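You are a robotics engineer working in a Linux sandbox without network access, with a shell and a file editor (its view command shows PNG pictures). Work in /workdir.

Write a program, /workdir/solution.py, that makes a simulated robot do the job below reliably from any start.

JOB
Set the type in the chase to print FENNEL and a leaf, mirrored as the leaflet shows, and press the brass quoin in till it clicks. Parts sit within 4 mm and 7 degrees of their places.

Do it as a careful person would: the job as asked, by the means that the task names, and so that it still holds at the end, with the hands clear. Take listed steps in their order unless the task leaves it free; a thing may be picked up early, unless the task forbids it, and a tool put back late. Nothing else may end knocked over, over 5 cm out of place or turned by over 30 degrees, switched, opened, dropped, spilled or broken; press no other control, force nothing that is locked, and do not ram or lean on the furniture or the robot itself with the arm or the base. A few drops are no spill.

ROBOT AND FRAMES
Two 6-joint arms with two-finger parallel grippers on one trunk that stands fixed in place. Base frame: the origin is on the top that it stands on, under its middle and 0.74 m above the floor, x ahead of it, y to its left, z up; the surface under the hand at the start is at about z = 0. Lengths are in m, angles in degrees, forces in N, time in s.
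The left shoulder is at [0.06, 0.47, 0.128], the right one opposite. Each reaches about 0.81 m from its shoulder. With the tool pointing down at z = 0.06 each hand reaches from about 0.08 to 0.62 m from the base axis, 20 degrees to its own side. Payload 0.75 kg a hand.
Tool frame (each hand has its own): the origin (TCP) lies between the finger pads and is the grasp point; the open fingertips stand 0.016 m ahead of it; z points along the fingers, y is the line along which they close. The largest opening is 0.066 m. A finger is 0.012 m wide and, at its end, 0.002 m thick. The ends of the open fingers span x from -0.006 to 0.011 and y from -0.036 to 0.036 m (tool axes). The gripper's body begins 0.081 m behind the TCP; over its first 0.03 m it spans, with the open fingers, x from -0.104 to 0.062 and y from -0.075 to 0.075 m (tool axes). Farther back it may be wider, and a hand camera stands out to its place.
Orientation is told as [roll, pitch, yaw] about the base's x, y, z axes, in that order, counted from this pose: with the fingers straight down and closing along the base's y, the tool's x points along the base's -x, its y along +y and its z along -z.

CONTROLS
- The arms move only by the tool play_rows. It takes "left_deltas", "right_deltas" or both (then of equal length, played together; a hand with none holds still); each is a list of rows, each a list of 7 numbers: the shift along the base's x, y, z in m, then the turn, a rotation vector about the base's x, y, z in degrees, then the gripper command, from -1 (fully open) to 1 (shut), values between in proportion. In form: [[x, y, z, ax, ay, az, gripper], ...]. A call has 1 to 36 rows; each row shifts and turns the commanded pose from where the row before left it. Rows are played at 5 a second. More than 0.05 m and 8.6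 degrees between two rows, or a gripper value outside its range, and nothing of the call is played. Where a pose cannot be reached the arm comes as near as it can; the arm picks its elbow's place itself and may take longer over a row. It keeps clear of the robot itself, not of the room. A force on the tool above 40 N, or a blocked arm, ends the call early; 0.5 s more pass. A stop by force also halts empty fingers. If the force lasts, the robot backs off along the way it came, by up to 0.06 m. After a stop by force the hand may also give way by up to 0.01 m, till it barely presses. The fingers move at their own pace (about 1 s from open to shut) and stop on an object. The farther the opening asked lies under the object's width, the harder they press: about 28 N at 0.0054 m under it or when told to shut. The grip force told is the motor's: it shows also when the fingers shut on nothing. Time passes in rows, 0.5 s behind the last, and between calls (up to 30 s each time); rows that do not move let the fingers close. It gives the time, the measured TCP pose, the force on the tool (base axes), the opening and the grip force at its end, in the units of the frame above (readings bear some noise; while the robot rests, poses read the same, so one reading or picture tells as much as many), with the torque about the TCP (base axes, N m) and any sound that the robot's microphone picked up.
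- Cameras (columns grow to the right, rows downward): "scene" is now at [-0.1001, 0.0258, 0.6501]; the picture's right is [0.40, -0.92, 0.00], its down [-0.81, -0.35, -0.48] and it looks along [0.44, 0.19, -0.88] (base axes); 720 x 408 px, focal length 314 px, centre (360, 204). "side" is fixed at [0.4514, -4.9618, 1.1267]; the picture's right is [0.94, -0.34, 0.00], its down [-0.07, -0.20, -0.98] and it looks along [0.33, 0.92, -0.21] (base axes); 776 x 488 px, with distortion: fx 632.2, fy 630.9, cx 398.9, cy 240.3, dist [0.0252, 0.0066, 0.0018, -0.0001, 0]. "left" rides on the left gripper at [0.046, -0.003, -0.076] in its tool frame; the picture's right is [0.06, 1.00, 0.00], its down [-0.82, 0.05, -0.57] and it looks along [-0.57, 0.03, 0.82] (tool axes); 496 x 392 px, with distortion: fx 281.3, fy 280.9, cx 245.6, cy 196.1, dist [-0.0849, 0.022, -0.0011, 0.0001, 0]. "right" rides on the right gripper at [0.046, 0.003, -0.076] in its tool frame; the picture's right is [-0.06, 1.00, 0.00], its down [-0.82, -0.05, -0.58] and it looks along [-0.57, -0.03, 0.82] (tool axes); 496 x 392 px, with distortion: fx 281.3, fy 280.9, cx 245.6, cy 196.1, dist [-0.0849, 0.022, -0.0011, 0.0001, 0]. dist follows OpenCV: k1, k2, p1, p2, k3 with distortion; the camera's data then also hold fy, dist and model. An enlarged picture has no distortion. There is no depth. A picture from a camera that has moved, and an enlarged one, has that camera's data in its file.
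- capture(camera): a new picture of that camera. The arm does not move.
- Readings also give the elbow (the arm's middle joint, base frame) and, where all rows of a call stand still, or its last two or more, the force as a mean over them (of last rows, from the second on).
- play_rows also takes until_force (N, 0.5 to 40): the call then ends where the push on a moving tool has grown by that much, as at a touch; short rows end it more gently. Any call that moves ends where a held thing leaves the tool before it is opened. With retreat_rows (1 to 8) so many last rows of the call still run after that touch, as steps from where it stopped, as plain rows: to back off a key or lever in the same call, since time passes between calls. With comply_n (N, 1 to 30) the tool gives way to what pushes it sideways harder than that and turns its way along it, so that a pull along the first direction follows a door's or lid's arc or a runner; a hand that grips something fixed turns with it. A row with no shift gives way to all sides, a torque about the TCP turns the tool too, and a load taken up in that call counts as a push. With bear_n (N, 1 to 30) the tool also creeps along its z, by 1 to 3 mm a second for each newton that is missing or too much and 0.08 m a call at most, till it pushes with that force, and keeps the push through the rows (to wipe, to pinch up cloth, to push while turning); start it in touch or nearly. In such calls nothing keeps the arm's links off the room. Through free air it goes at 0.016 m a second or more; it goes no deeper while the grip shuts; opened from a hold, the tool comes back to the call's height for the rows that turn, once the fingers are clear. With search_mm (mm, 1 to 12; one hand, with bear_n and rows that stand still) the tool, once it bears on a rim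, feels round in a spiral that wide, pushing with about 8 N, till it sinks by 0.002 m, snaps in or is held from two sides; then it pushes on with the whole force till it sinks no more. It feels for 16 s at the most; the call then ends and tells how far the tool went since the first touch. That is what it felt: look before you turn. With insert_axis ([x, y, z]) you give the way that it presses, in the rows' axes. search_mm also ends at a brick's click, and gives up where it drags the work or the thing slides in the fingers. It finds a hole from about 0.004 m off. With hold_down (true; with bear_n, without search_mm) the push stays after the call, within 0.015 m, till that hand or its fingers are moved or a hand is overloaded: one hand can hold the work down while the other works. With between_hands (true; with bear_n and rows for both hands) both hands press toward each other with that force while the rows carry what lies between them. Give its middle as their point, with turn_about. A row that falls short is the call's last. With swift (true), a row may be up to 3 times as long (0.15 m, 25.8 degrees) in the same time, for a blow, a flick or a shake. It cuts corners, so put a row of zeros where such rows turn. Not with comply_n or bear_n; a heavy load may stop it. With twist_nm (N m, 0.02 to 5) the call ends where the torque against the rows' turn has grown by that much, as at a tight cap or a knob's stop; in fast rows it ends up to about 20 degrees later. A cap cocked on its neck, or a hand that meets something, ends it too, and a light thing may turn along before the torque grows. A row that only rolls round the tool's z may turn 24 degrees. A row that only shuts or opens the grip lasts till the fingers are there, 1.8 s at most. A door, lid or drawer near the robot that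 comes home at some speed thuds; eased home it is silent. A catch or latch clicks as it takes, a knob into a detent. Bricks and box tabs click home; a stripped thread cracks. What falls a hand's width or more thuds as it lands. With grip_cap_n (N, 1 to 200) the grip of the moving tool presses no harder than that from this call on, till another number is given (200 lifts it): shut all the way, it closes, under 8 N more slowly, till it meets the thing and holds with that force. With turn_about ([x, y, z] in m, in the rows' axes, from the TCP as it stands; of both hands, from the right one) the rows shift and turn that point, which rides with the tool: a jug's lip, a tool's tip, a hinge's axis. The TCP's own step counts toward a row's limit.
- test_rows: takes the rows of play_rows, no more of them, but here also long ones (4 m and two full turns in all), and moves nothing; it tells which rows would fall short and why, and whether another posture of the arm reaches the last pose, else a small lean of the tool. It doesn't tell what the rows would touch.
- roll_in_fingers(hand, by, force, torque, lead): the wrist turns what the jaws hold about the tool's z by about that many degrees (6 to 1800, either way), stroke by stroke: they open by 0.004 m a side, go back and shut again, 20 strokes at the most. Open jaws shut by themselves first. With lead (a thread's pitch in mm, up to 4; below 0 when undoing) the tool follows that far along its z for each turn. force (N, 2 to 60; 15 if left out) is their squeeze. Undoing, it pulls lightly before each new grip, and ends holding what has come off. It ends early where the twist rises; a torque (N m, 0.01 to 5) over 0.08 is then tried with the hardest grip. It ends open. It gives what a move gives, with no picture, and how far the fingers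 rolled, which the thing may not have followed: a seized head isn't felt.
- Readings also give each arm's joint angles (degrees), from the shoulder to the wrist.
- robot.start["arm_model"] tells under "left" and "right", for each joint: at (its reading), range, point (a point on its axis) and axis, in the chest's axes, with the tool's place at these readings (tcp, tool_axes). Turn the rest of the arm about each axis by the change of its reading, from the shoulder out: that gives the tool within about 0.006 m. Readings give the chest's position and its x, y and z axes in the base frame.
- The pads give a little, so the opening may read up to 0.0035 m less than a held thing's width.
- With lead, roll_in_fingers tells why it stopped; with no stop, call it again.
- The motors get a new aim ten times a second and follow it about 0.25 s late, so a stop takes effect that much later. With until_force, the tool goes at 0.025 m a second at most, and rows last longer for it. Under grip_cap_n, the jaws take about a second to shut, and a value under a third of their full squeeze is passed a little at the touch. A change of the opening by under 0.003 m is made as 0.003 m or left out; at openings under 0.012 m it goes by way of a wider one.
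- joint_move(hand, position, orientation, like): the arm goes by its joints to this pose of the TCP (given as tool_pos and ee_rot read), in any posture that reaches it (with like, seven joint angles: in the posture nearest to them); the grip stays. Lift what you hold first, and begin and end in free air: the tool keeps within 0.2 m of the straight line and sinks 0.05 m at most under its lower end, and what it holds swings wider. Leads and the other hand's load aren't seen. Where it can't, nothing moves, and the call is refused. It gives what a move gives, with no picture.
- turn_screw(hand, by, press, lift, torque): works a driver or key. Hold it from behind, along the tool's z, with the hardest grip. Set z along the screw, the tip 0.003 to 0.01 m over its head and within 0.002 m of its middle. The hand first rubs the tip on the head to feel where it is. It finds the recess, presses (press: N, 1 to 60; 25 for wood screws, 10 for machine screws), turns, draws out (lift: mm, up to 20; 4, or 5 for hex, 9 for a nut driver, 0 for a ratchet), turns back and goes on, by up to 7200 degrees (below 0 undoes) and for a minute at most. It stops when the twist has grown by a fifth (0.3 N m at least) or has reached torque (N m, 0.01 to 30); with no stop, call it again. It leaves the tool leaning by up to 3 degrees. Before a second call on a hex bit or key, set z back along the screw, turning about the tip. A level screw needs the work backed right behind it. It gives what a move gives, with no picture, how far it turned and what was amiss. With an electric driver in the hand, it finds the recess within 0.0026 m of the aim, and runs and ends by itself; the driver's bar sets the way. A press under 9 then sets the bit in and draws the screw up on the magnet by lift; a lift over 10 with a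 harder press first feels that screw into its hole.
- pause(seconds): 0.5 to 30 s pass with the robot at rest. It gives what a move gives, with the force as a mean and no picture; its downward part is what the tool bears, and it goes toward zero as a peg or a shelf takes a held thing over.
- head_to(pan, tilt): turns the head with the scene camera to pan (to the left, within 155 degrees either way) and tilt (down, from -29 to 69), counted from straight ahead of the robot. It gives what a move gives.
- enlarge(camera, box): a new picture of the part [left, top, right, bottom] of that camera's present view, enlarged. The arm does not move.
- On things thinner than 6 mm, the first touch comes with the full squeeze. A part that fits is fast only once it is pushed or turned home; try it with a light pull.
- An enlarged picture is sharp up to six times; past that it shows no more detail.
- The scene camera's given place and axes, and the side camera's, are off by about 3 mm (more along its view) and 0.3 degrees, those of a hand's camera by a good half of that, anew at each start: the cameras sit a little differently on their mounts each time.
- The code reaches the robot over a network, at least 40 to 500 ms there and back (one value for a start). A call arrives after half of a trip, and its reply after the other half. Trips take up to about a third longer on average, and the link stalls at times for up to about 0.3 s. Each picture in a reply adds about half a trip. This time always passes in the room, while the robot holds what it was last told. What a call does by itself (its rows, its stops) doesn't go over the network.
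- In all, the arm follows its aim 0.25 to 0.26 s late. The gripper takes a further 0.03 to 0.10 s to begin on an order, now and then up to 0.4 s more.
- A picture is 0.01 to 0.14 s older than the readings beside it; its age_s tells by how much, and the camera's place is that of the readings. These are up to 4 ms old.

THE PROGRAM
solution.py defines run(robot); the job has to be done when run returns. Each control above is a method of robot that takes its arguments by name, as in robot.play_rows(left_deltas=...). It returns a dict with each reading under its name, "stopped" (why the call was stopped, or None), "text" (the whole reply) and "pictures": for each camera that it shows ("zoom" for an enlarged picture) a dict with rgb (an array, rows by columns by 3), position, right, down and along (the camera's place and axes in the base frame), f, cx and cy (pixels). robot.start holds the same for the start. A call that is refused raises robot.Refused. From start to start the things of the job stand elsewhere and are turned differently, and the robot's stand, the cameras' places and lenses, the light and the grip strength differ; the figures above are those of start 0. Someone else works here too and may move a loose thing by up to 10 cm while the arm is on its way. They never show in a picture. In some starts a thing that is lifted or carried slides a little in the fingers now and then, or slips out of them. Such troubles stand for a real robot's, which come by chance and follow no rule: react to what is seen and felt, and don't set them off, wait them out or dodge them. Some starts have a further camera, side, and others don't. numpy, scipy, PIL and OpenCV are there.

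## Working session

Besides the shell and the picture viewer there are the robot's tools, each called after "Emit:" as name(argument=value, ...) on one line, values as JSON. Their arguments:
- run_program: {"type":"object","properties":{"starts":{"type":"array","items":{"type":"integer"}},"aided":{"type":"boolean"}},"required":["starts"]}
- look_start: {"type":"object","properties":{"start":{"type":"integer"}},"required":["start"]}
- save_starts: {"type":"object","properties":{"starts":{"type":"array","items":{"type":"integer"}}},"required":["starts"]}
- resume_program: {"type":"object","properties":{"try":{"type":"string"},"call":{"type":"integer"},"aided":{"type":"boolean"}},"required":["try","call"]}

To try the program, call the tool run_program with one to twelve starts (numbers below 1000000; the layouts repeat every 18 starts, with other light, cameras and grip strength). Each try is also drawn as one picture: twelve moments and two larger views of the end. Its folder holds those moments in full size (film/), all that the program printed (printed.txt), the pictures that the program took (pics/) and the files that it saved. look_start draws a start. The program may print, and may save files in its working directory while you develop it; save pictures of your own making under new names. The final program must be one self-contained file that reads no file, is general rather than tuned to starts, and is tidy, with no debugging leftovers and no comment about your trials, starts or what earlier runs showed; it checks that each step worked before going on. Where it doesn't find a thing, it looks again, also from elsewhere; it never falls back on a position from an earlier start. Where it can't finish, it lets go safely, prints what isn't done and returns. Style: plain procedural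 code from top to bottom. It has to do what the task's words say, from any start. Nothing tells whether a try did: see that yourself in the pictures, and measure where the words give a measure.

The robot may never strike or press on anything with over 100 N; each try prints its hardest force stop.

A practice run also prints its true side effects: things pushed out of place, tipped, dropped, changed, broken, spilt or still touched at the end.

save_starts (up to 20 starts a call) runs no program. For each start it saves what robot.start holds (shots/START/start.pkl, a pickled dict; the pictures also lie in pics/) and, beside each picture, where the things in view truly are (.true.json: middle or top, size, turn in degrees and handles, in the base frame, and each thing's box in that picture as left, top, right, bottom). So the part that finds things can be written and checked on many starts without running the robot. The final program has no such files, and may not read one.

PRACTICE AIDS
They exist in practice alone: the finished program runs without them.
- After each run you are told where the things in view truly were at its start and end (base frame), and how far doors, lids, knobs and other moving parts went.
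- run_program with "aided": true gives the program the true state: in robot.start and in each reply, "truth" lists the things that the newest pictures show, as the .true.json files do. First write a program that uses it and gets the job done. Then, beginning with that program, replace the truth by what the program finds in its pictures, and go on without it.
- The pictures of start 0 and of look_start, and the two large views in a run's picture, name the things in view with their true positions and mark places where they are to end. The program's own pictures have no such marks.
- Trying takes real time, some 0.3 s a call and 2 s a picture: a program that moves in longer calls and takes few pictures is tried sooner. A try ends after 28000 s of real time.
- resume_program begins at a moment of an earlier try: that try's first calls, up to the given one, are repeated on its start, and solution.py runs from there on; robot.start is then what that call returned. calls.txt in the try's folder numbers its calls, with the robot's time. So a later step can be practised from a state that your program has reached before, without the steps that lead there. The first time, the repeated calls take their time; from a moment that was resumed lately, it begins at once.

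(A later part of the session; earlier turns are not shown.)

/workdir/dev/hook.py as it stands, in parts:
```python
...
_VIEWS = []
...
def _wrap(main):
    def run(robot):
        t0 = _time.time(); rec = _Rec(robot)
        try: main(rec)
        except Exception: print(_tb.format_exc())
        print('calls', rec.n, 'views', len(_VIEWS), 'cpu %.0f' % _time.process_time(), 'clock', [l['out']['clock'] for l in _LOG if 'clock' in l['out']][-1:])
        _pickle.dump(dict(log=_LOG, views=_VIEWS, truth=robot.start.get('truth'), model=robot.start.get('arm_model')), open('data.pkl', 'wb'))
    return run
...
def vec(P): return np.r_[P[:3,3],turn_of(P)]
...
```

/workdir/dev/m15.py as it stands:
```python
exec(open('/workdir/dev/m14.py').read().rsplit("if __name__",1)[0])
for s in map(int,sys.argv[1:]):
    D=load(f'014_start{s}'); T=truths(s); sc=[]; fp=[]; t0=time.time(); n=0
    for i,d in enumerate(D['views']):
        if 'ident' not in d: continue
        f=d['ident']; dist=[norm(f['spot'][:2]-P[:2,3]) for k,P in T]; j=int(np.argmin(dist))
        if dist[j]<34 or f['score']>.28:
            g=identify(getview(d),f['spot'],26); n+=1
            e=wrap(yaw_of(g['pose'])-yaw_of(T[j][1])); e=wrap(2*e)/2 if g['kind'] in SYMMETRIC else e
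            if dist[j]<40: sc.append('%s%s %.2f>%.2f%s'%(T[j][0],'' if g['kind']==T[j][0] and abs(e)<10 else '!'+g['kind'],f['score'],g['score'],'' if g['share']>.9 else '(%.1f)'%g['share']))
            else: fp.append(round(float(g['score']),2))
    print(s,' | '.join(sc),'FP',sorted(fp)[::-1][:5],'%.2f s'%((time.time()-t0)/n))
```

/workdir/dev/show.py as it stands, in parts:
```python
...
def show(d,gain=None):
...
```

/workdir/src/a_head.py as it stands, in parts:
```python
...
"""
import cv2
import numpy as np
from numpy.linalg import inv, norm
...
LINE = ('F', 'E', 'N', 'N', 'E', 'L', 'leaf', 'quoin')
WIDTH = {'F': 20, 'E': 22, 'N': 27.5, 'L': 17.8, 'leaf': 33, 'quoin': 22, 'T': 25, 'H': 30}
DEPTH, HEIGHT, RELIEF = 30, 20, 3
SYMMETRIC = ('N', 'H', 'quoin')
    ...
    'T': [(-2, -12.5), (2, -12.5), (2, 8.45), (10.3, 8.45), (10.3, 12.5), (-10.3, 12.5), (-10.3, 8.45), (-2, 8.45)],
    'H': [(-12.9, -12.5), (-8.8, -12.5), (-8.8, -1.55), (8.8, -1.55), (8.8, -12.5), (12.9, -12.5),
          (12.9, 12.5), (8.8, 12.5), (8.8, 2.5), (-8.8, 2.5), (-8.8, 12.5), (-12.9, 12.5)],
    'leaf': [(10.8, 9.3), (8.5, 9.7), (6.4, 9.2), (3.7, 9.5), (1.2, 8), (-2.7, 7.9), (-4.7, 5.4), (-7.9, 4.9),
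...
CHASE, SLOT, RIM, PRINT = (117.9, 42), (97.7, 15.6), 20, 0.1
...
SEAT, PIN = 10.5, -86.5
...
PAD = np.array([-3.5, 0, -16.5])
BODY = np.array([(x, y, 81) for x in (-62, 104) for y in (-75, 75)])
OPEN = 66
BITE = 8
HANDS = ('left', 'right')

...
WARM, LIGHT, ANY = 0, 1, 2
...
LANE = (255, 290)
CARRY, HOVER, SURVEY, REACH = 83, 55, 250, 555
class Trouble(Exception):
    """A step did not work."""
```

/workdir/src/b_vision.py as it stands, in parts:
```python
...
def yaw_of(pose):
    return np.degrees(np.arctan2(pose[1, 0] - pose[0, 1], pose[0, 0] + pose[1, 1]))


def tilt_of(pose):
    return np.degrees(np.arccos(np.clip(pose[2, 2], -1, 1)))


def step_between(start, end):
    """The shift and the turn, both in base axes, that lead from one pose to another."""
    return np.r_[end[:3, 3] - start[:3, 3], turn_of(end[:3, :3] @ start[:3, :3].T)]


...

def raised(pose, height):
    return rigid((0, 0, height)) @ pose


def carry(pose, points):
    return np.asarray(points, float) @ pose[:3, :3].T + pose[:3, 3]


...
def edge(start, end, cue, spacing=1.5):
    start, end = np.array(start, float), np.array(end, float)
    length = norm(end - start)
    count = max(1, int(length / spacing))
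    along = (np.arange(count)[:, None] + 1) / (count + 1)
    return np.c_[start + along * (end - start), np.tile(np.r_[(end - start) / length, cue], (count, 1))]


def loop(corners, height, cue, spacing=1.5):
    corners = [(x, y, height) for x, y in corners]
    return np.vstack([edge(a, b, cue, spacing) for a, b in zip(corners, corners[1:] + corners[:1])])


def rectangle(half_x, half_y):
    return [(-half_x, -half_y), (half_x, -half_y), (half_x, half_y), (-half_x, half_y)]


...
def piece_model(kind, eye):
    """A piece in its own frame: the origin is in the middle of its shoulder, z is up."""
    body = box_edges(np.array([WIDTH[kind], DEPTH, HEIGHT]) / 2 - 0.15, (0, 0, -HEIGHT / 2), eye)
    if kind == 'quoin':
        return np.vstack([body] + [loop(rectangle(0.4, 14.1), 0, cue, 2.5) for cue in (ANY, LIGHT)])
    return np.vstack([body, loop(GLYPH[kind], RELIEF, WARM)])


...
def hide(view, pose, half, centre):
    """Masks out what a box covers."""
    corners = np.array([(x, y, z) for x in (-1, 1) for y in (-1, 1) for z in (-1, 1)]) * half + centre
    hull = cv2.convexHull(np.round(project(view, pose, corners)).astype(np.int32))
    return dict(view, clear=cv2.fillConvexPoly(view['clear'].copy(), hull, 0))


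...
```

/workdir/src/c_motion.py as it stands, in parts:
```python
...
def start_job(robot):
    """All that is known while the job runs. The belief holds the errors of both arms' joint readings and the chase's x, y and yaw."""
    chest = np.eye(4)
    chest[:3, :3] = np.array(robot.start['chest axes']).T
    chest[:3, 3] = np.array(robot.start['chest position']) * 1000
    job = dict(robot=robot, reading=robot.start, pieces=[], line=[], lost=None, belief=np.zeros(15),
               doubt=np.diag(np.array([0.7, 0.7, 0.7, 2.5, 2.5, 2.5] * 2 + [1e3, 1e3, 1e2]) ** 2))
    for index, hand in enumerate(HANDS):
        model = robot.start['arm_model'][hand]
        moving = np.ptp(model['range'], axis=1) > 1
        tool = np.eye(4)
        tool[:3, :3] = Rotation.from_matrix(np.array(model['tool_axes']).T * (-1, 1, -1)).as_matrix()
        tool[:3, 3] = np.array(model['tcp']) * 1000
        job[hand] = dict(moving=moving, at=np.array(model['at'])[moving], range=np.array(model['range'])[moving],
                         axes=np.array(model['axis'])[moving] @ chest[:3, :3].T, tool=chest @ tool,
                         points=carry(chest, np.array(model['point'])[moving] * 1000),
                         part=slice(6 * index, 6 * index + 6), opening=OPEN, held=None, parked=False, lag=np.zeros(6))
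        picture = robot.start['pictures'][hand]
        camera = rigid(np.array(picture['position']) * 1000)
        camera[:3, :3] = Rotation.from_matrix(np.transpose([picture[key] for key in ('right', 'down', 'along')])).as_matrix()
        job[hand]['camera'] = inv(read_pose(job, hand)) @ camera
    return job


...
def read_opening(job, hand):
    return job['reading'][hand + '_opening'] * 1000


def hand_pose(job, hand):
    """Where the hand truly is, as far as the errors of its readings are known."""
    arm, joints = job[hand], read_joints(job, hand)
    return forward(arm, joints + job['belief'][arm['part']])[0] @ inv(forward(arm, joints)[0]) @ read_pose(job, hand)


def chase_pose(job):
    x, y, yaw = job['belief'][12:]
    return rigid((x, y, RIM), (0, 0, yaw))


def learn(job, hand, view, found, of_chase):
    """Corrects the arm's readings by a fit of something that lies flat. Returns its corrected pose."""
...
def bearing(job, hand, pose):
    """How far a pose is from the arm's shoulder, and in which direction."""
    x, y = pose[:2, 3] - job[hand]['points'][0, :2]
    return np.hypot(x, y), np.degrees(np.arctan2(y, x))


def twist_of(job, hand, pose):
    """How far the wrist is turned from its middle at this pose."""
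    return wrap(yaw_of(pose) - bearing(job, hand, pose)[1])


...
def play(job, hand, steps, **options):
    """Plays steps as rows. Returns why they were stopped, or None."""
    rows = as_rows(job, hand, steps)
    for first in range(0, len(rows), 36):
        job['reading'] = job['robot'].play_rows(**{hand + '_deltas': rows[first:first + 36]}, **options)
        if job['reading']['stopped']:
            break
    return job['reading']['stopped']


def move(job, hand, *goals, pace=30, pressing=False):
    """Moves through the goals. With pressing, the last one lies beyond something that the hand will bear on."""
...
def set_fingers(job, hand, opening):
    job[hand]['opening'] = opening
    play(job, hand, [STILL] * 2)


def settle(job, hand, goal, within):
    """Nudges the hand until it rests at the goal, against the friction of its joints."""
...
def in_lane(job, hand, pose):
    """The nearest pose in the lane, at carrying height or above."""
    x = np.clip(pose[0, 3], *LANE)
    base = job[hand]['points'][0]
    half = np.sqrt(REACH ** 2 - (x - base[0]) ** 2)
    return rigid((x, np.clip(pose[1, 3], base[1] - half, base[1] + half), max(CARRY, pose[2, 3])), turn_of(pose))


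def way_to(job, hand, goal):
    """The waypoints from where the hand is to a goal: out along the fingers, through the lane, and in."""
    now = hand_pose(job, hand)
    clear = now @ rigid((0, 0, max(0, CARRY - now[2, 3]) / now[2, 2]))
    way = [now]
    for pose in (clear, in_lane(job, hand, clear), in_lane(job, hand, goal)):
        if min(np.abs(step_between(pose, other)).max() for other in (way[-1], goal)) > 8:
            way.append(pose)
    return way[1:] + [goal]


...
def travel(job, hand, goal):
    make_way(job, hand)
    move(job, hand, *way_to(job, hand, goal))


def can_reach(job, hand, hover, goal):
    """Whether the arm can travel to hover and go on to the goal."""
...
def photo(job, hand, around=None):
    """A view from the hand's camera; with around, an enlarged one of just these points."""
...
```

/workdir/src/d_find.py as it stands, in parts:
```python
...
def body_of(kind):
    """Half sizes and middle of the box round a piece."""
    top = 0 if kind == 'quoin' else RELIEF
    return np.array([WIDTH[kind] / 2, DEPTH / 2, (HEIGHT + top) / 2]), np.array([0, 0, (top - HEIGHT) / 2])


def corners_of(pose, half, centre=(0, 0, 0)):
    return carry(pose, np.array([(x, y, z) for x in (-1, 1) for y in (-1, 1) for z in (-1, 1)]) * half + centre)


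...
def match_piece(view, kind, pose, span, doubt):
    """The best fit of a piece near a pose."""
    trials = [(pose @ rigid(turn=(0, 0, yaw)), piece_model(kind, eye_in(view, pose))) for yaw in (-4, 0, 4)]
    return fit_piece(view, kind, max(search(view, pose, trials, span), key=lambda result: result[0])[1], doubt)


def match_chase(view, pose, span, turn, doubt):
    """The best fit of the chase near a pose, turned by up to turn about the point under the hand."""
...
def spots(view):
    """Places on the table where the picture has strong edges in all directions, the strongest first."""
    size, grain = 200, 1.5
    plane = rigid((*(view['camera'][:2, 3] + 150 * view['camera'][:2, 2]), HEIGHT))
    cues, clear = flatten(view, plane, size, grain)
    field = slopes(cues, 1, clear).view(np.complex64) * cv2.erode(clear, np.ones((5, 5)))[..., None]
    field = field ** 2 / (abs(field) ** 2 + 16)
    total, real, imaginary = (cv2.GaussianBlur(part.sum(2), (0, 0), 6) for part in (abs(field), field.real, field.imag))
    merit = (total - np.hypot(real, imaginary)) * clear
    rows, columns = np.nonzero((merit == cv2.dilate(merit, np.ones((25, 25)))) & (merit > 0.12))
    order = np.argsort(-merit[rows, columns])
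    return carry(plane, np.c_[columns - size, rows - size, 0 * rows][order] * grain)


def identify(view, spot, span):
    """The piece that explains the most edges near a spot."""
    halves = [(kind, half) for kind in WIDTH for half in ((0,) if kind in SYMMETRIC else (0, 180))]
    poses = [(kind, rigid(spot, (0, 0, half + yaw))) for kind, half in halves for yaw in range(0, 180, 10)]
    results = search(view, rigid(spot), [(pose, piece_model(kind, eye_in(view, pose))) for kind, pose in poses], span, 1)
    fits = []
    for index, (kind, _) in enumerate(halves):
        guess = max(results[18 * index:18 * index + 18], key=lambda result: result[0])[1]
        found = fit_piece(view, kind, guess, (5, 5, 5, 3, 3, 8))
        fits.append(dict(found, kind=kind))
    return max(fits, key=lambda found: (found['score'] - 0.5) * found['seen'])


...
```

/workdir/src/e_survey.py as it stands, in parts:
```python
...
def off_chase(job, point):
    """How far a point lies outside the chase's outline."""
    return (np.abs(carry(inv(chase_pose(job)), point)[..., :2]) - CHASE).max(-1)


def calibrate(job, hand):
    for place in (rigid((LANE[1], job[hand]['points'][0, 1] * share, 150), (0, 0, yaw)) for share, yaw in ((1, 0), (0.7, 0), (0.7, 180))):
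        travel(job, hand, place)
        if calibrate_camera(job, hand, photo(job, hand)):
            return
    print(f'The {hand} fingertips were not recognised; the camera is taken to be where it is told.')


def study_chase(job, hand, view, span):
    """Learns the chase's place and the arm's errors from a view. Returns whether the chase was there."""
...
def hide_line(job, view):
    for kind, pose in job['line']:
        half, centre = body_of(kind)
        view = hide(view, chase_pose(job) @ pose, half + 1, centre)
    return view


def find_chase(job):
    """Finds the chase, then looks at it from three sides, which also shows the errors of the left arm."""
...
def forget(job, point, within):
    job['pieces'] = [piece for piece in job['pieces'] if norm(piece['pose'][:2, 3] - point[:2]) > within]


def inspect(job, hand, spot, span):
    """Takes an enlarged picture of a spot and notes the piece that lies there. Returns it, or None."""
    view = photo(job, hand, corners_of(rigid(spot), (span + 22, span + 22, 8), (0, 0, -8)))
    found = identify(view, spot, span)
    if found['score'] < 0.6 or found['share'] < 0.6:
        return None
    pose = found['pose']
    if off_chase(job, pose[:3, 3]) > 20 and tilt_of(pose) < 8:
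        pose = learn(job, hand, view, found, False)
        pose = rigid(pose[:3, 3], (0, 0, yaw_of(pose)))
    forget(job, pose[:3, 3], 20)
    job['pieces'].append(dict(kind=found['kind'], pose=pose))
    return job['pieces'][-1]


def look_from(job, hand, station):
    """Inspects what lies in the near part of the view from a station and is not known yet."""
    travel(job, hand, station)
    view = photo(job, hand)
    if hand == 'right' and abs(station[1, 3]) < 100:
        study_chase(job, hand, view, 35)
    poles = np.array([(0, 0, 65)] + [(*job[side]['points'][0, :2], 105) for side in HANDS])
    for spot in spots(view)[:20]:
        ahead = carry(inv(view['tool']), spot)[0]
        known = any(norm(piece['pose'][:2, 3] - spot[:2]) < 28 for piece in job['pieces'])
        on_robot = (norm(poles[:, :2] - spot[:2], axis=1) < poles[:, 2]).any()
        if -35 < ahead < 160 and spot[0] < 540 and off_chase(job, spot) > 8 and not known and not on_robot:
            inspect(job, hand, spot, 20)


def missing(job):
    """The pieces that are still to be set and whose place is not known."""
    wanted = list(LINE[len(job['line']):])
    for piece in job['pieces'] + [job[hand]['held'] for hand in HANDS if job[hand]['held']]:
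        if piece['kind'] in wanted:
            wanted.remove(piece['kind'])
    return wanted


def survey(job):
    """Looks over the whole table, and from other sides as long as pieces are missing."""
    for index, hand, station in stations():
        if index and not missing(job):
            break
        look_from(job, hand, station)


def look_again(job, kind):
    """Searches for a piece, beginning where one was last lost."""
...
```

View /tmp/a.png

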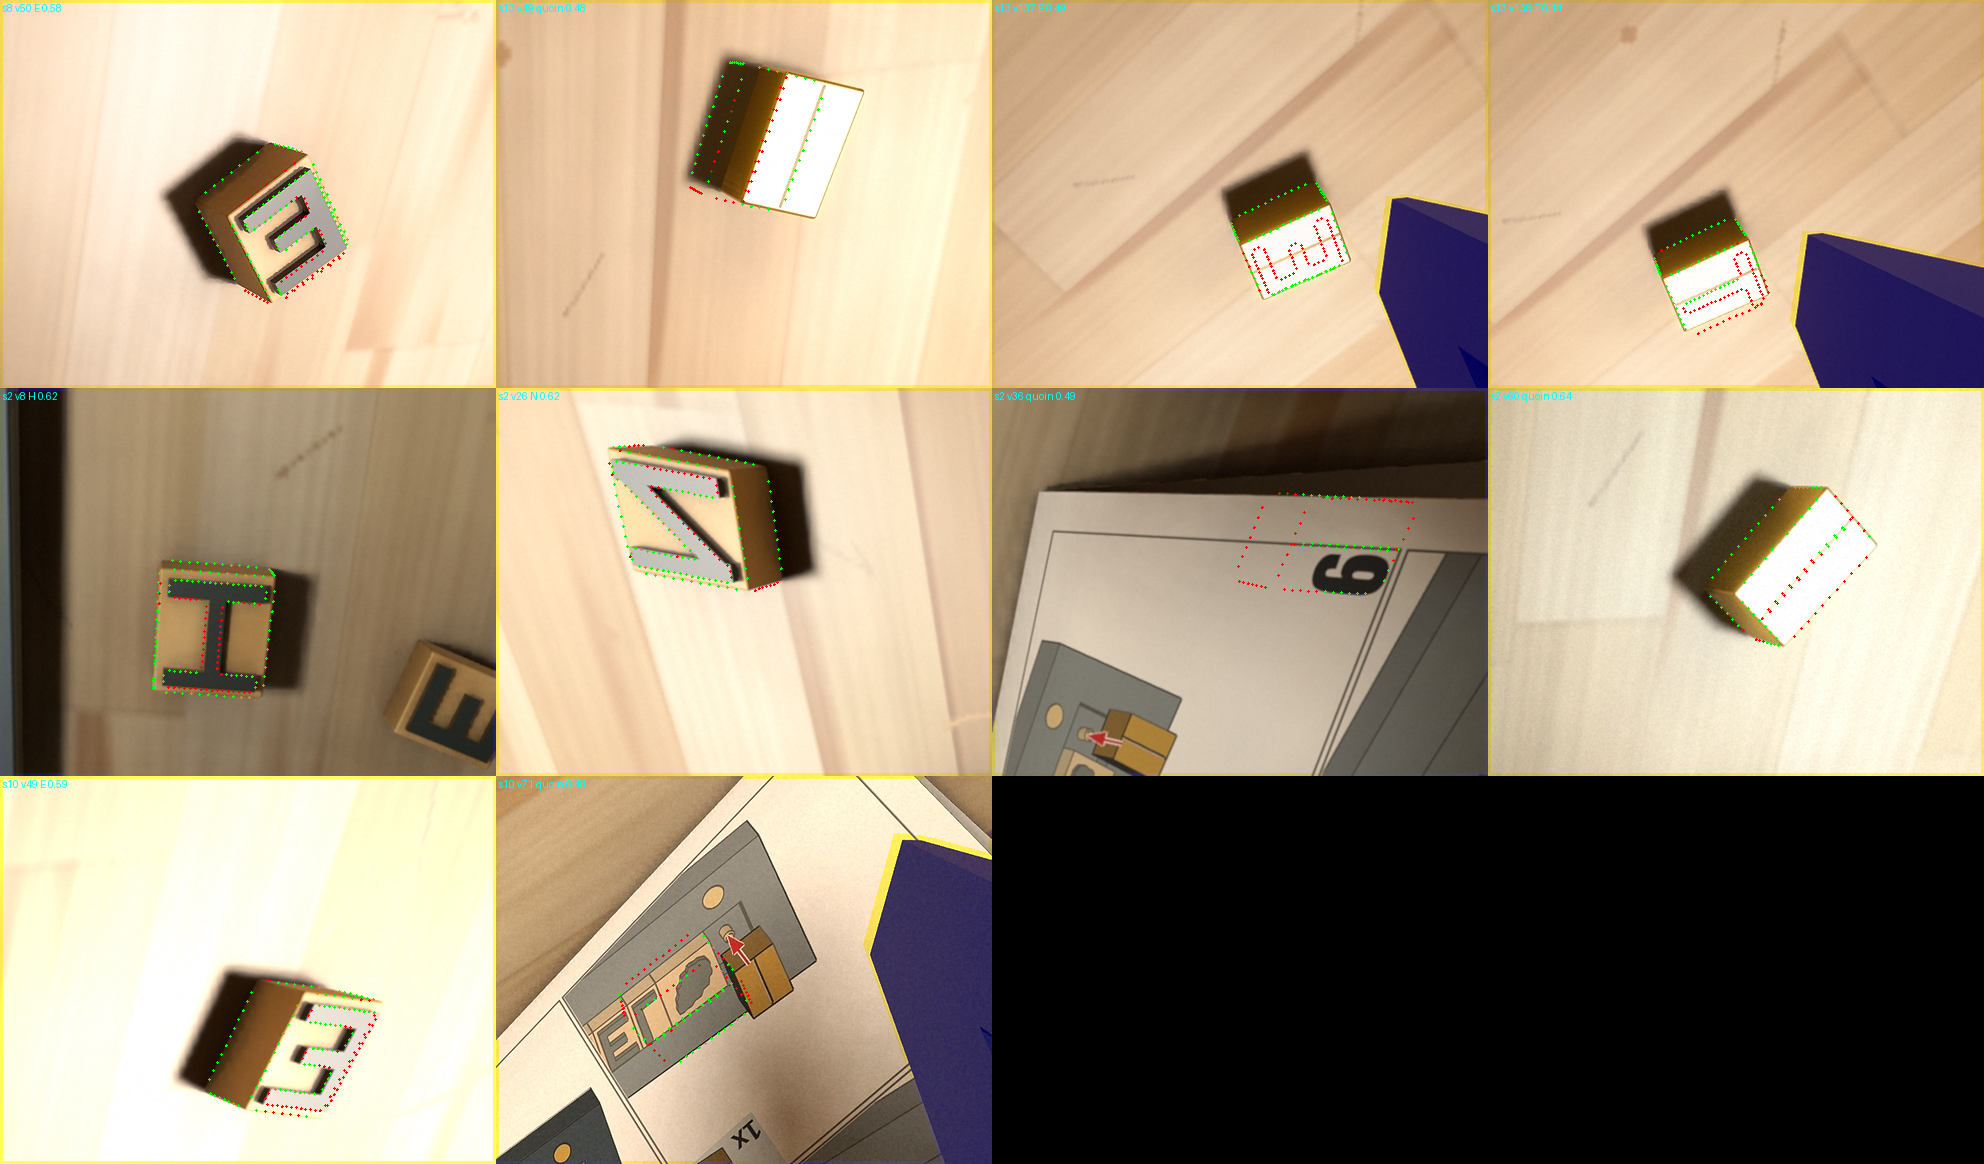

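```bash
cd /workdir && python3 - <<'E'
s=open('src/b_vision.py').read()
s=s.replace("return np.vstack([body] + [loop(rectangle(0.4, 14.1), 0, cue, 2.5) for cue in (ANY, LIGHT)])","return np.vstack([body, loop(rectangle(0.4, 14.1), 0, LIGHT)])")
open('src/b_vision.py','w').write(s)
s=open('src/a_head.py').read()
s=s.replace("(-8.8, -1.55), (8.8, -1.55)","(-8.8, -2), (8.8, -2)").replace("(8.8, 2.5), (-8.8, 2.5)","(8.8, 2), (-8.8, 2)")
open('src/a_head.py','w').write(s)
s=open('src/d_find.py').read()
s=s.replace("(merit > 0.12)","(merit > 0.35)").replace("(5, 5, 5, 3, 3, 8)","(5, 5, 6, 3, 3, 8)")
open('src/d_find.py','w').write(s)
s=open('src/c_motion.py').read()
s=s.replace("lost=None, belief","failed=[], lost=None, heard='',\n               belief").replace("belief=np.zeros(15),\n               doubt","belief=np.zeros(15), doubt")
s=s.replace("""        if job['reading']['stopped']:
            break""","""        job['heard'] += str(job['reading'].get('heard', ''))
        if job['reading']['stopped']:
            break""")
s=s.replace("now @ rigid((0, 0, max(0, CARRY - now[2, 3]) / now[2, 2]))","backed(now, max(0, CARRY - now[2, 3]) / now[2, 2])")
open('src/c_motion.py','w').write(s)
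s=open('src/b_vision.py').read()
s=s.replace('''def raised(pose, height):
    return rigid((0, 0, height)) @ pose
''','''def backed(pose, distance):
    return pose @ rigid((0, 0, distance))
''')
open('src/b_vision.py','w').write(s)

s=open('src/e_survey.py').read()
a=s.index('def inspect('); b=s.index('def missing(')
s=s[:a]+'''def inspect(job, hand, spot, span):
    """Takes an enlarged picture of a spot and notes the loose piece that lies there. Returns it, or None."""
    view = photo(job, hand, corners_of(rigid(spot), (span + 20, span + 20, 8), (0, 0, -8)))
    found = identify(view, spot, span)
    is_set = any(norm(step_between(chase_pose(job) @ pose, found['pose'])[:3] * (1, 1, 0.6)) < 9 for _, pose in job['line'])
    if found['score'] < 0.55 or found['share'] < 0.6 or is_set:
        return None
    piece = dict(kind=found['kind'], pose=resting_pose(job, hand, view, found), score=found['score'])
    forget(job, piece['pose'][:3, 3], 20)
    job['pieces'].append(piece)
    return piece


def resting_pose(job, hand, view, found):
    """The pose of a fitted piece. One that lies on the table is level, and shows the arm's errors."""
    pose = found['pose']
    if off_chase(job, pose[:3, 3]) < 20 or tilt_of(pose) > 10:
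        return pose
    pose = learn(job, hand, view, found, False)
    return rigid(pose[:3, 3], (0, 0, yaw_of(pose)))


def look_from(job, hand, station, on_chase):
    """Inspects what lies in the near part of the view from a station and is not known yet."""
    job[hand]['opening'] = OPEN
    travel(job, hand, station)
    view = photo(job, hand)
    if hand == 'right' and abs(station[1, 3]) < 100:
        study_chase(job, hand, view, 35)
    poles = np.array([(0, 0, 65)] + [(*job[side]['points'][0, :2], 105) for side in HANDS])
    for spot in spots(view)[:20]:
        if off_chase(job, spot) < 8:
            if not on_chase:
                continue
            spot += (view['camera'][:3, 3] - spot) * 18 / (view['camera'][2, 3] - spot[2])
        ahead = carry(inv(view['tool']), spot)[0]
        known = any(norm(piece['pose'][:2, 3] - spot[:2]) < 28 for piece in job['pieces'])
        on_robot = (norm(poles[:, :2] - spot[:2], axis=1) < poles[:, 2]).any()
        if -45 < ahead < 160 and spot[0] < 540 and not known and not on_robot:
            inspect(job, hand, spot, 26)


'''+s[b:]
s=s.replace("""            break
        look_from(job, hand, station)""","""            break
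        look_from(job, hand, station, False)""").replace("""        look_from(job, hand, station)
""","""        look_from(job, hand, station, True)
""")
open('src/e_survey.py','w').write(s)
E
cat > src/f_handle.py <<'E'


# ---------------------------------------------------------------- picking up and putting down

def grip_pose(quarter=0, lean=0):
    """The hand's pose in the frame of the piece that it takes."""
    return rigid((0, 0, -BITE), (0, 0, 90 * quarter)) @ rigid(turn=(0, lean, 0)) @ rigid(-PAD)


def awkwardness(job, hand, tool, others):
    """Grows with what speaks against a pose: reach, twist, lean, and what is near the fingers and the hand's body."""
    reach = bearing(job, hand, backed(tool, 180))[0]
    tips = carry(tool, PAD + [(0, 26, 0), (0, -26, 0)])
    gaps = np.ravel([off_chase(job, tips) - 6] + [norm(tips[:, :2] - other['pose'][:2, 3], axis=1) - 26 for other in others])
    body = carry(tool, BODY)
    pole = carry(inv(tool), (0, 0, body[:, 2].mean()))[:2]
    from_pole = norm(pole - np.clip(pole, BODY.min(0)[:2], BODY.max(0)[:2]))
    # The leaflet stands beyond the pieces and leans back.
    over_leaflet = (body[:, 0] - 0.5 * body[:, 2]).max() - max(380, tool[0, 3] + 40)
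    excess = [reach - 525, 190 - reach, 3 * (abs(twist_of(job, hand, tool)) - 150), 1.5 * (65 - from_pole),
              3 * over_leaflet, 0.7 * tilt_of(tool), *(4 * (8 - gaps))]
    return np.maximum(excess, 0).sum()


def plan_grip(job, kind):
    """The easiest (piece, hand, quarter, lean) that can be reached. One that the left hand can set at once is preferred."""
    options = []
    for piece in [piece for piece in job['pieces'] if piece['kind'] == kind]:
        others = [other for other in job['pieces'] if other is not piece]
        for hand, quarter, lean in product(HANDS, range(4), (0, 15, -15, 30, -30)):
            at_once = hand == 'left' and lean == 0 and quarter in ((0, 2) if kind in SYMMETRIC else (0,))
            cost = awkwardness(job, hand, piece['pose'] @ grip_pose(quarter, lean), others) - 45 * at_once - 50 * piece['score']
            cost += sum(40 + 40 * (lean == old_lean) for old_hand, old_quarter, old_lean, point in job['failed']
                        if (old_hand, old_quarter) == (hand, quarter) and norm(point - piece['pose'][:3, 3]) < 25)
            options.append((cost, piece, hand, quarter, lean))
    for cost, piece, hand, quarter, lean in sorted(options, key=lambda option: option[0])[:30]:
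        tool = piece['pose'] @ grip_pose(quarter, lean)
        if can_reach(job, hand, backed(tool, HOVER), backed(tool, -2)):
            return piece, hand, quarter, lean
    job['pieces'] = [piece for piece in job['pieces'] if piece['kind'] != kind]
    raise Trouble(f'the {kind} is out of reach')


def confirm(job, hand, piece, span):
    """Looks whether a piece still lies as noted. Returns its new note."""
    forget(job, piece['pose'][:3, 3], 1)
    seen = inspect(job, hand, piece['pose'][:3, 3], span)
    if seen and seen['kind'] == piece['kind']:
        if piece['kind'] in SYMMETRIC and abs(yaw_of(inv(piece['pose']) @ seen['pose'])) > 90:
            seen['pose'] = seen['pose'] @ rigid(turn=(0, 0, 180))
        if np.abs(step_between(piece['pose'], seen['pose'])).max() < span:
            return seen
    raise Trouble(f'the {piece["kind"]} does not lie where it did')


def look_in_hand(job, hand, also=()):
    """Finds how the held piece sits in the fingers. Returns the view, which takes in the points of also, too."""
    held = job[hand]['held']
    expected = hand_pose(job, hand) @ held['pose']
    view = photo(job, hand, np.vstack([corners_of(expected, (22, 22, 10), (0, 0, -8)), *also]))
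    found = match_piece(view, held['kind'], expected, 7, (3, 2, 4, 2, 6, 2))
    if found['score'] > 0.5:
        held['pose'] = inv(view['tool']) @ found['pose']
    return hide(view, view['tool'] @ held['pose'], *body_of(held['kind']))


def pick(job, kind):
    piece, hand, quarter, lean = plan_grip(job, kind)
    grip, span = grip_pose(quarter, lean), WIDTH[kind] if quarter % 2 else DEPTH
    job['failed'].append((hand, quarter, lean, piece['pose'][:3, 3]))
    job['lost'] = piece['pose']
    if piece['pose'][0, 3] > LANE[1] + 60:
        # Out there it could be a picture on the leaflet, which a look from elsewhere shows.
        job[hand]['opening'] = OPEN
        travel(job, hand, in_lane(job, hand, rigid((LANE[1], piece['pose'][1, 3], 200))))
        piece = confirm(job, hand, piece, 20)
    job[hand]['opening'] = span + 14
    travel(job, hand, backed(piece['pose'] @ grip, HOVER))
    for span_seen, height in ((24, 20), (10, 0)):
        piece = confirm(job, hand, piece, span_seen)
        settle(job, hand, backed(piece['pose'] @ grip, height), 2.5 if height else 1.8)
    forget(job, piece['pose'][:3, 3], 1)
    set_fingers(job, hand, 0)
    if abs(read_opening(job, hand) + 1 - span) > 3:
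        set_fingers(job, hand, span + 14)
        raise Trouble(f'the fingers did not close on the {kind}')
    job['failed'].pop()
    pose = inv(hand_pose(job, hand)) @ piece['pose']
    if kind in SYMMETRIC and quarter == 2:
        pose = pose @ rigid(turn=(0, 0, 180))
    job[hand]['held'] = dict(kind=kind, span=span, pose=pose)
    move(job, hand, backed(hand_pose(job, hand), HOVER))
    look_in_hand(job, hand)


def let_go(job, hand):
    """Takes the load off, opens the fingers and draws them back."""
    move(job, hand, hand_pose(job, hand))
    held, job[hand]['held'] = job[hand]['held'], None
    job['lost'] = hand_pose(job, hand)
    set_fingers(job, hand, held['span'] + 12)
    move(job, hand, backed(hand_pose(job, hand), HOVER))


def put_down(job, hand):
    """Puts the held piece on a free place from which the left hand can set it."""
    grip, here = inv(job[hand]['held']['pose']), hand_pose(job, hand)[:2, 3]
    options = []
    for point in product(range(100, 340, 15), range(-130, 400, 15), [HEIGHT]):
        room = min([off_chase(job, point) + 15] + [norm(piece['pose'][:2, 3] - point[:2]) for piece in job['pieces']])
        if room > 45 and max(bearing(job, side, rigid(point))[0] for side in ('left', hand)) < 590:
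            for place in (rigid(point, (0, 0, yaw)) for yaw in (-135, -90, -45, 0, 45, 180)):
                cost = sum(awkwardness(job, side, place @ way, job['pieces']) for side, way in (('left', grip_pose()), (hand, grip)))
                options.append((cost + max(0, 75 - room) + 0.05 * norm(here - point[:2]), place))
    for _, place in sorted(options, key=lambda option: option[0])[:40]:
        if can_reach(job, hand, backed(place @ grip, HOVER), backed(place @ grip, -4)):
            break
    else:
        raise Trouble('there is no free place in reach')
    travel(job, hand, backed(place @ grip, HOVER))
    look_in_hand(job, hand)
    grip = inv(job[hand]['held']['pose'])
    settle(job, hand, backed(place, 14) @ grip, 3)
    move(job, hand, backed(place, -3) @ grip, pace=4, pressing=True)
    point = (hand_pose(job, hand) @ inv(grip))[:3, 3]
    let_go(job, hand)
    if not inspect(job, hand, point, 15):
        raise Trouble('the piece that was put down is not seen')
E
cat > src/g_set.py <<'E'


# ---------------------------------------------------------------- setting the line

def over_slot(x, y, z, roll=0):
    """A piece's pose in the chase's frame: its far lower edge is z over the rim, and it is rolled about that edge."""
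    return rigid((x, y + DEPTH / 2, z), (-roll, 0, 0)) @ rigid((0, -DEPTH / 2, HEIGHT))


def holding_at(job, chase, pose):
    return chase @ pose @ inv(job['left']['held']['pose'])


def push(job, chase, *poses):
    """Leads the held piece through poses that lie a little beyond the walls. Returns where it has got to."""
    move(job, 'left', *[holding_at(job, chase, pose) for pose in poses], pace=3, pressing=True)
    return inv(chase) @ hand_pose(job, 'left') @ job['left']['held']['pose']


def sight_chase(job, view):
    """The chase's pose as the hand sees it from close by."""
    found = match_chase(hide_line(job, view), chase_pose(job), 7, 1.5, (3, 3, 2, 0.7, 0.7, 1))
    return found['pose'] if found['score'] > 0.5 else chase_pose(job)


def near_slot(job, x):
    return corners_of(chase_pose(job), (1, CHASE[1] + 4, 0), (x - 25, 0, 0))


def come_over(job, x):
    """Brings the held piece, rolled, to just over the slot at x. Returns the chase's pose."""
    chase = chase_pose(job)
    above = holding_at(job, chase, over_slot(x, -5, 32, ROLL))
    if norm(step_between(hand_pose(job, 'left'), above)) > 50:
        travel(job, 'left', above)
    settle(job, 'left', holding_at(job, chase, over_slot(x, -5, 24, ROLL)), 5)
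    chase = sight_chase(job, look_in_hand(job, 'left', near_slot(job, x)))
    for height in (18, 4):
        settle(job, 'left', holding_at(job, chase, over_slot(x, -5, height, ROLL)), 2)
    return chase


def lift_out(job, why):
    move(job, 'left', backed(hand_pose(job, 'left'), 30), pace=8)
    raise Trouble(why)


def tight_place(index):
    """Where along the slot a piece stands when the line is pushed up to the right end."""
    return SLOT[0] - sum(WIDTH[kind] for kind in LINE[:index]) - WIDTH[LINE[index]] / 2


def set_type(job, kind):
    """Dips one edge of the block into the slot, finds the far wall, stands the block up and slides it to the line."""
    home = tight_place(len(job['line']))
    end = job['line'][-1][1][0, 3] - WIDTH[job['line'][-1][0]] / 2 if job['line'] else SLOT[0]
    x = max(end - WIDTH[kind] / 2 - 8, (end + PIN + 2) / 2)
    chase = come_over(job, x)
    pose = push(job, chase, over_slot(x, -4, -3, ROLL), over_slot(x, 5, -4, ROLL), over_slot(x, 5, -7), over_slot(x, 3, -13))
    if pose[2, 3] > SEAT + 4:
        lift_out(job, f'the {kind} did not drop into the slot')
    for beyond in (4, 7):
        if push(job, chase, over_slot(home + beyond, 0, -11))[0, 3] > home - 1:
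            break
    let_go(job, 'left')
    check_seat(job, kind, home)


def set_quoin(job):
    """Lets the quoin down along the line's end, draws it back onto its pin and presses till it clicks."""
    chase = come_over(job, PIN - 3)
    job['heard'] = ''
    pose = push(job, chase, over_slot(PIN + 6, -5, 3, ROLL), over_slot(PIN + 5, -4, -3, ROLL), over_slot(PIN + 4, 5, -5, ROLL),
                over_slot(PIN + 3, 4, -8), over_slot(PIN - 5, 1, -9), over_slot(PIN - 2, 0, -13))
    if pose[2, 3] > SEAT + 4:
        lift_out(job, 'the quoin did not go onto its pin')
    for depth in range(14, 34, 2):
        if clicked(job) or job['reading']['stopped']:
            break
        push(job, chase, over_slot(PIN, 0, -depth))
    if not clicked(job):
        lift_out(job, 'the quoin did not click')
    let_go(job, 'left')
    check_seat(job, 'quoin', PIN)


def clicked(job):
    return 'snap' in job['heard'] or 'click' in job['heard']


def check_seat(job, kind, x):
    """Looks whether the piece that was let go sits in the slot at x, and adds it to the line."""
    expected = chase_pose(job) @ rigid((x, 0, SEAT))
    view = photo(job, 'left', np.vstack([corners_of(expected, (25, 25, 8)), near_slot(job, x)]))
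    found = match_piece(view, kind, expected, 8, (4, 4, 4, 3, 3, 3))
    pose = inv(sight_chase(job, hide(view, found['pose'], *body_of(kind)))) @ found['pose']
    if found['score'] < 0.45 or np.any(np.abs(step_between(rigid((x, 0, SEAT)), pose)) > (6, 3, 4, 6, 6, 5)):
        raise Trouble(f'the {kind} does not sit in the slot')
    job['line'].append((kind, pose))
E
cat > src/h_run.py <<'E'


# ---------------------------------------------------------------- the job

def take_step(job):
    """Does what brings the line's next piece nearer to its place."""
    kind = LINE[len(job['line'])]
    held = job['left']['held']
    if job['right']['held']:
        put_down(job, 'right')
    elif held and (tilt_of(held['pose']) > 9 or abs(yaw_of(held['pose'])) > 20):
        put_down(job, 'left')
    elif held:
        set_quoin(job) if kind == 'quoin' else set_type(job, kind)
    elif any(piece['kind'] == kind for piece in job['pieces']):
        pick(job, kind)
    else:
        look_again(job, kind)


def leave(job):
    """Puts down what is still held and takes both hands out of the way."""
    for action, hand in product((put_down, park), HANDS):
        try:
            if action is park or job[hand]['held']:
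                action(job, hand)
        except (Trouble, job['robot'].Refused) as trouble:
            print(f'While leaving: {trouble}.')


def run(robot):
    job = start_job(robot)
    troubles, surveyed = 0, False
    while len(job['line']) < len(LINE) and troubles < 25:
        try:
            if not surveyed:
                for hand in HANDS:
                    calibrate(job, hand)
                find_chase(job)
                survey(job)
                surveyed = True
            take_step(job)
        except (Trouble, robot.Refused) as trouble:
            troubles += 1
            print(f'Trouble: {trouble}.')
    leave(job)
    undone = LINE[len(job['line']):]
    print('Not set: ' + ', '.join(undone) + '.' if undone else 'The line is set and the quoin has clicked.')
E
python3 - <<'E'
s=open('/workdir/src/a_head.py').read()
s=s.replace("import cv2\n","from itertools import product\n\nimport cv2\n").replace("BITE = 8\n","BITE, ROLL = 8, 10\n")
open('/workdir/src/a_head.py','w').write(s)
s=open('/workdir/dev/hook.py').read()
s+='''
def _trace(name, show=lambda out: ''):
    f = globals()[name]
    def g(job, *a, **k):
        try: out = f(job, *a, **k)
        except Trouble as t: print('  [%d] %s' % (job['robot'].n, name), [x for x in a if isinstance(x, str)], 'TROUBLE', t); raise
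        print('  [%d] %s' % (job['robot'].n, name), *[x for x in a if isinstance(x, str)], show(job, a, out)); return out
    globals()[name] = g
_trace('plan_grip', lambda job, a, o: '%s q%d lean %d at %s' % (*o[1:], vec(o[0]['pose'])[[0, 1, 5]].round()))
_trace('push', lambda job, a, o: '%s F %s' % (vec(o).round(1), job['reading']['left_wrist_force']))
_trace('look_in_hand', lambda job, a, o: 'v%d %.2f %s' % (o['id'], _VIEWS[o['id']]['fits'][-1]['score'], vec(job[a[0]]['held']['pose']).round(1)))
_trace('sight_chase', lambda job, a, o: '%.2f %s' % (_VIEWS[a[0]['id']]['fits'][-1]['score'], step_between(chase_pose(job), o).round(1)))
_trace('check_seat', lambda job, a, o: 'v%d %.2f %s want %.1f' % (len(_VIEWS) - 1, _VIEWS[-1]['fits'][1]['score'], vec(job['line'][-1][1]).round(1), a[1]))
_trace('put_down', lambda job, a, o: vec(job['pieces'][-1]['pose']).round())
_trace('survey', lambda job, a, o: '%s missing %s' % (job['belief'].round(1), missing(job)))
_trace('look_again', lambda job, a, o: '')
_trace('pick', lambda job, a, o: '')
'''
open('/workdir/dev/hook.py','w').write(s)
E
cat > dev/full.py <<'E'
_run = run
def main(robot):
    try: _run(robot)
    finally: print(('.' * 150 + '\n') * 14, end='')
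run = _wrap(main)
E
sh dev/mk.sh dev/full.py; (python3 dev/m15.py 8 13 15 > /tmp/o1 &  python3 dev/m15.py 2 10 21 > /tmp/o2; wait; cat /tmp/o1 /tmp/o2 | tr '|' '\n' | grep -i 'quoin\|FP' | tr '\n' '|')
```

```text
 quoin 0.88>0.95 | E 0.72>0.66 FP [0.42, 0.41, 0.33] 1.57 s| quoin!quoin 0.22>0.24(0.8) | quoin 0.36>0.76 | quoin 0.41>0.86 | quoin 0.50>0.87 | quoin 0.43>0.76 | quoin 0.44>0.71 | quoin 0.64>0.86 FP [0.49, 0.43, 0.41, 0.35, 0.34] 1.28 s| quoin 0.69>0.84 | leaf!quoin 0.37>0.34(0.8) | F!F 0.33>0.27 FP [0.47, 0.4, 0.37, 0.3, 0.2] 0.97 s| L!quoin 0.21>0.26 | quoin!T 0.42>0.48(0.4) | quoin 0.36>0.57 | quoin 0.43>0.90(0.9) | quoin 0.32>0.67(0.6) | quoin!quoin 0.51>0.37(0.4) | quoin 0.60>0.81 FP [0.63, 0.44, 0.38, 0.35, 0.35] 1.63 s| quoin 0.89>0.90 | quoin 0.23>0.79(0.3) | quoin!leaf 0.15>0.10(0.7) | E 0.67>0.69 FP [0.5, 0.48, 0.44, 0.44, 0.43] 0.73 s| quoin 0.91>0.88 | E 0.87>0.85 FP [0.32, 0.23] 0.50 s|
```

Emit:
run_program(starts=[7,11,0])

```text
start 7: the program ran to its end; ended at 599 s after 381 calls; force stops 0; side effects: none; picture: runs/015_start7/film.png
truly, at the start (base frame, m): leaf ornament block middle [0.121, 0.153, 0.012], turned -9.0 degrees; letter l block middle [0.323, -0.01, 0.012], turned 95.0 degrees; letter e block middle [0.251, -0.21, 0.012], turned 28.0 degrees; letter n block middle [0.272, 0.374, 0.012], turned -12.0 degrees; letter n block middle [0.437, 0.494, 0.012], turned 90.0 degrees; letter e block middle [0.382, 0.0, 0.012], turned 75.0 degrees; letter f block middle [0.093, 0.207, 0.012], turned -138.0 degrees; brass quoin middle [0.152, 0.092, 0.01], turned 100.0 degrees; yard calathea middle [0.673, -0.455, 0.095], turned -111.0 degrees; letter t block middle [0.37, 0.22, 0.012], turned -90.0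 degrees; type chase middle [0.275, 0.15, 0.011], turned -90.0 degrees; leaflet middle [0.572, 0.181, 0.133], turned -74.0 degrees
truly, at the end (base frame, m): leaf ornament block middle [0.275, 0.207, 0.023], turned -90.0 degrees; letter l block middle [0.275, 0.181, 0.023], turned -90.0 degrees; letter e block middle [0.275, 0.161, 0.023], turned -90.0 degrees; letter n block middle [0.275, 0.108, 0.023], turned -90.0 degrees; letter n block middle [0.275, 0.136, 0.023], turned -90.0 degrees; letter e block middle [0.275, 0.083, 0.023], turned -90.0 degrees; letter f block middle [0.275, 0.062, 0.023], turned -90.0 degrees; brass quoin middle [0.275, 0.236, 0.021], turned 90.0 degrees; letter t block middle [0.37, 0.22, 0.012], turned -90.0 degrees; type chase middle [0.275, 0.15, 0.011], turned -90.0 degrees; leaflet middle [0.572, 0.181, 0.133], turned -74.0 degrees; yard calathea middle [0.673, -0.455, 0.095], turned -111.0 degrees; letter h block middle [0.37, 0.08, 0.012], turned -90.0 degrees
 [375] push [-86.    0.2  10.8   0.6  -0.8  -0.2] F [-4.6, 5.4, 19.0]
   !! 376 None snap
  [376] push [-86.5  -0.2   9.7   0.6  -0.9   0.1] F [-6.8, 7.0, 31.2]
  [380] sight_chase 0.83 [ 0.7 -2.4  0.6 -0.4  0.1  0.1]
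  [380] check_seat quoin v140 0.76 [-87.8  -0.3  13.6   0.9   1.7   0.5] want -86.5
The line is set and the quoin has clicked.
......................................................................................................................................................
......................................................................................................................................................
......................................................................................................................................................
......................................................................................................................................................
......................................................................................................................................................
......................................................................................................................................................
......................................................................................................................................................
......................................................................................................................................................
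......................................................................................................................................................
......................................................................................................................................................
......................................................................................................................................................
......................................................................................................................................................
......................................................................................................................................................
......................................................................................................................................................
calls 381 views 141 cpu 45 clock [598.6]

start 11: the program ran to its end; ended at 5384 s after 3718 calls; force stops 0; side effects: none; picture: runs/015_start11/film.png
truly, at the start (base frame, m): leaf ornament block middle [0.127, 0.355, 0.012], turned 121.0 degrees; letter l block middle [0.258, -0.15, 0.012], turned -71.0 degrees; letter e block middle [0.329, -0.109, 0.012], turned -17.0 degrees; letter n block middle [0.391, 0.104, 0.012], turned -145.0 degrees; letter n block middle [0.418, 0.201, 0.012], turned -10.0 degrees; letter e block middle [0.052, 0.075, 0.012], turned -25.0 degrees; letter f block middle [0.301, 0.315, 0.012], turned -83.0 degrees; brass quoin middle [0.158, 0.053, 0.01], turned -104.0 degrees; yard calathea middle [0.673, -0.505, 0.095], turned -111.0 degrees; letter t block middle [0.37, 0.17, 0.012], turned -90.0 degrees; leaflet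 middle [0.612, 0.166, 0.133], turned -108.0 degrees; type chase middle [0.275, 0.1, 0.011], turned -90.0 degrees
truly, at the end (base frame, m): leaf ornament block middle [0.127, 0.355, 0.012], turned 121.0 degrees; letter l block middle [0.258, -0.15, 0.012], turned -71.0 degrees; letter e block middle [0.329, -0.109, 0.012], turned -17.0 degrees; letter n block middle [0.391, 0.104, 0.012], turned -145.0 degrees; letter n block middle [0.418, 0.201, 0.012], turned -10.0 degrees; letter e block middle [0.052, 0.075, 0.012], turned -25.0 degrees; letter f block middle [0.301, 0.315, 0.012], turned -83.0 degrees; brass quoin middle [0.158, 0.053, 0.01], turned -104.0 degrees; letter t block middle [0.37, 0.17, 0.012], turned -90.0 degrees; yard calathea middle [0.673, -0.505, 0.095], turned -111.0 degrees; type chase middle [0.275, 0.1, 0.011], turned -90.0 degrees; leaflet middle [0.612, 0.166, 0.133], turned -108.0 degrees
 ident T 0.26 0.71 [  75.7 -366.3   19.3   -0.5   -1.5    0.2] off 27
   v2563 ident leaf 0.17 1.00 [282.  -31.7  37.8  -0.5   0.4  -1.2] off 29
   v2564 ident L 0.19 1.00 [255.7  -7.6  37.9   0.2  -0.4 -91.1] off 27
  [3717] look_again ['F'] TROUBLE the F was not found
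Trouble: the F was not found.
Not set: F, E, N, N, E, L, leaf, quoin.
......................................................................................................................................................
......................................................................................................................................................
......................................................................................................................................................
......................................................................................................................................................
......................................................................................................................................................
......................................................................................................................................................
......................................................................................................................................................
......................................................................................................................................................
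......................................................................................................................................................
......................................................................................................................................................
......................................................................................................................................................
......................................................................................................................................................
......................................................................................................................................................
......................................................................................................................................................
calls 3718 views 2565 cpu 886 clock [5383.4]

start 0: the program ran to its end; ended at 861 s after 528 calls; force stops 12, the hardest at 50 N; side effects: none; picture: runs/015_start0/film.png
truly, at the start (base frame, m): leaf ornament block middle [0.218, 0.495, 0.012], turned -62.0 degrees; letter l block middle [0.37, -0.02, 0.012], turned 46.0 degrees; letter e block middle [0.278, -0.056, 0.012], turned 100.0 degrees; letter n block middle [0.366, 0.346, 0.012], turned 100.0 degrees; letter n block middle [0.104, 0.241, 0.012], turned 7.0 degrees; letter e block middle [0.229, -0.168, 0.012], turned -57.0 degrees; letter f block middle [0.33, 0.477, 0.012], turned -45.0 degrees; brass quoin middle [0.225, -0.099, 0.01], turned 19.0 degrees; letter t block middle [0.37, 0.22, 0.012], turned -90.0 degrees; yard calathea middle [0.673, -0.455, 0.095], turned -111.0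 degrees; leaflet middle [0.576, 0.268, 0.133], turned -99.0 degrees; type chase middle [0.275, 0.15, 0.011], turned -90.0 degrees; letter h block middle [0.37, 0.08, 0.012], turned -90.0 degrees
truly, at the end (base frame, m): leaf ornament block middle [0.276, 0.206, 0.023], turned -90.0 degrees; letter l block middle [0.276, 0.181, 0.023], turned -90.0 degrees; letter e block middle [0.276, 0.083, 0.023], turned -90.0 degrees; letter n block middle [0.275, 0.108, 0.023], turned -90.0 degrees; letter n block middle [0.275, 0.136, 0.023], turned -90.0 degrees; letter e block middle [0.275, 0.161, 0.023], turned -90.0 degrees; letter f block middle [0.275, 0.062, 0.023], turned -90.0 degrees; brass quoin middle [0.276, 0.236, 0.021], turned 90.0 degrees; letter t block middle [0.37, 0.22, 0.012], turned -90.0 degrees; leaflet middle [0.576, 0.268, 0.133], turned -99.0 degrees; type chase middle [0.275, 0.15, 0.011], turned -90.0 degrees; yard calathea middle [0.673, -0.455, 0.095], turned -111.0 degrees; letter h block middle [0.37, 0.08, 0.012], turned -90.0 degrees
 [522] push [-85.5   0.7  10.3   0.6  -0.6   0.1] F [-6.2, 8.7, 17.7]
   !! 523 None snap
  [523] push [-86.1   0.2   9.6   0.8  -0.5  -0.1] F [-6.3, 7.4, 27.5]
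  [527] sight_chase 0.81 [ 0.9 -0.1  0.6 -0.1  0.1 -0.2]
  [527] check_seat quoin v122 0.68 [-87.4  -0.2  12.4   0.1   2.2  -0.1] want -86.5
The line is set and the quoin has clicked.
......................................................................................................................................................
......................................................................................................................................................
......................................................................................................................................................
......................................................................................................................................................
......................................................................................................................................................
......................................................................................................................................................
......................................................................................................................................................
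......................................................................................................................................................
......................................................................................................................................................
......................................................................................................................................................
......................................................................................................................................................
......................................................................................................................................................
......................................................................................................................................................
......................................................................................................................................................
calls 528 views 123 cpu 36 clock [860.6]
```

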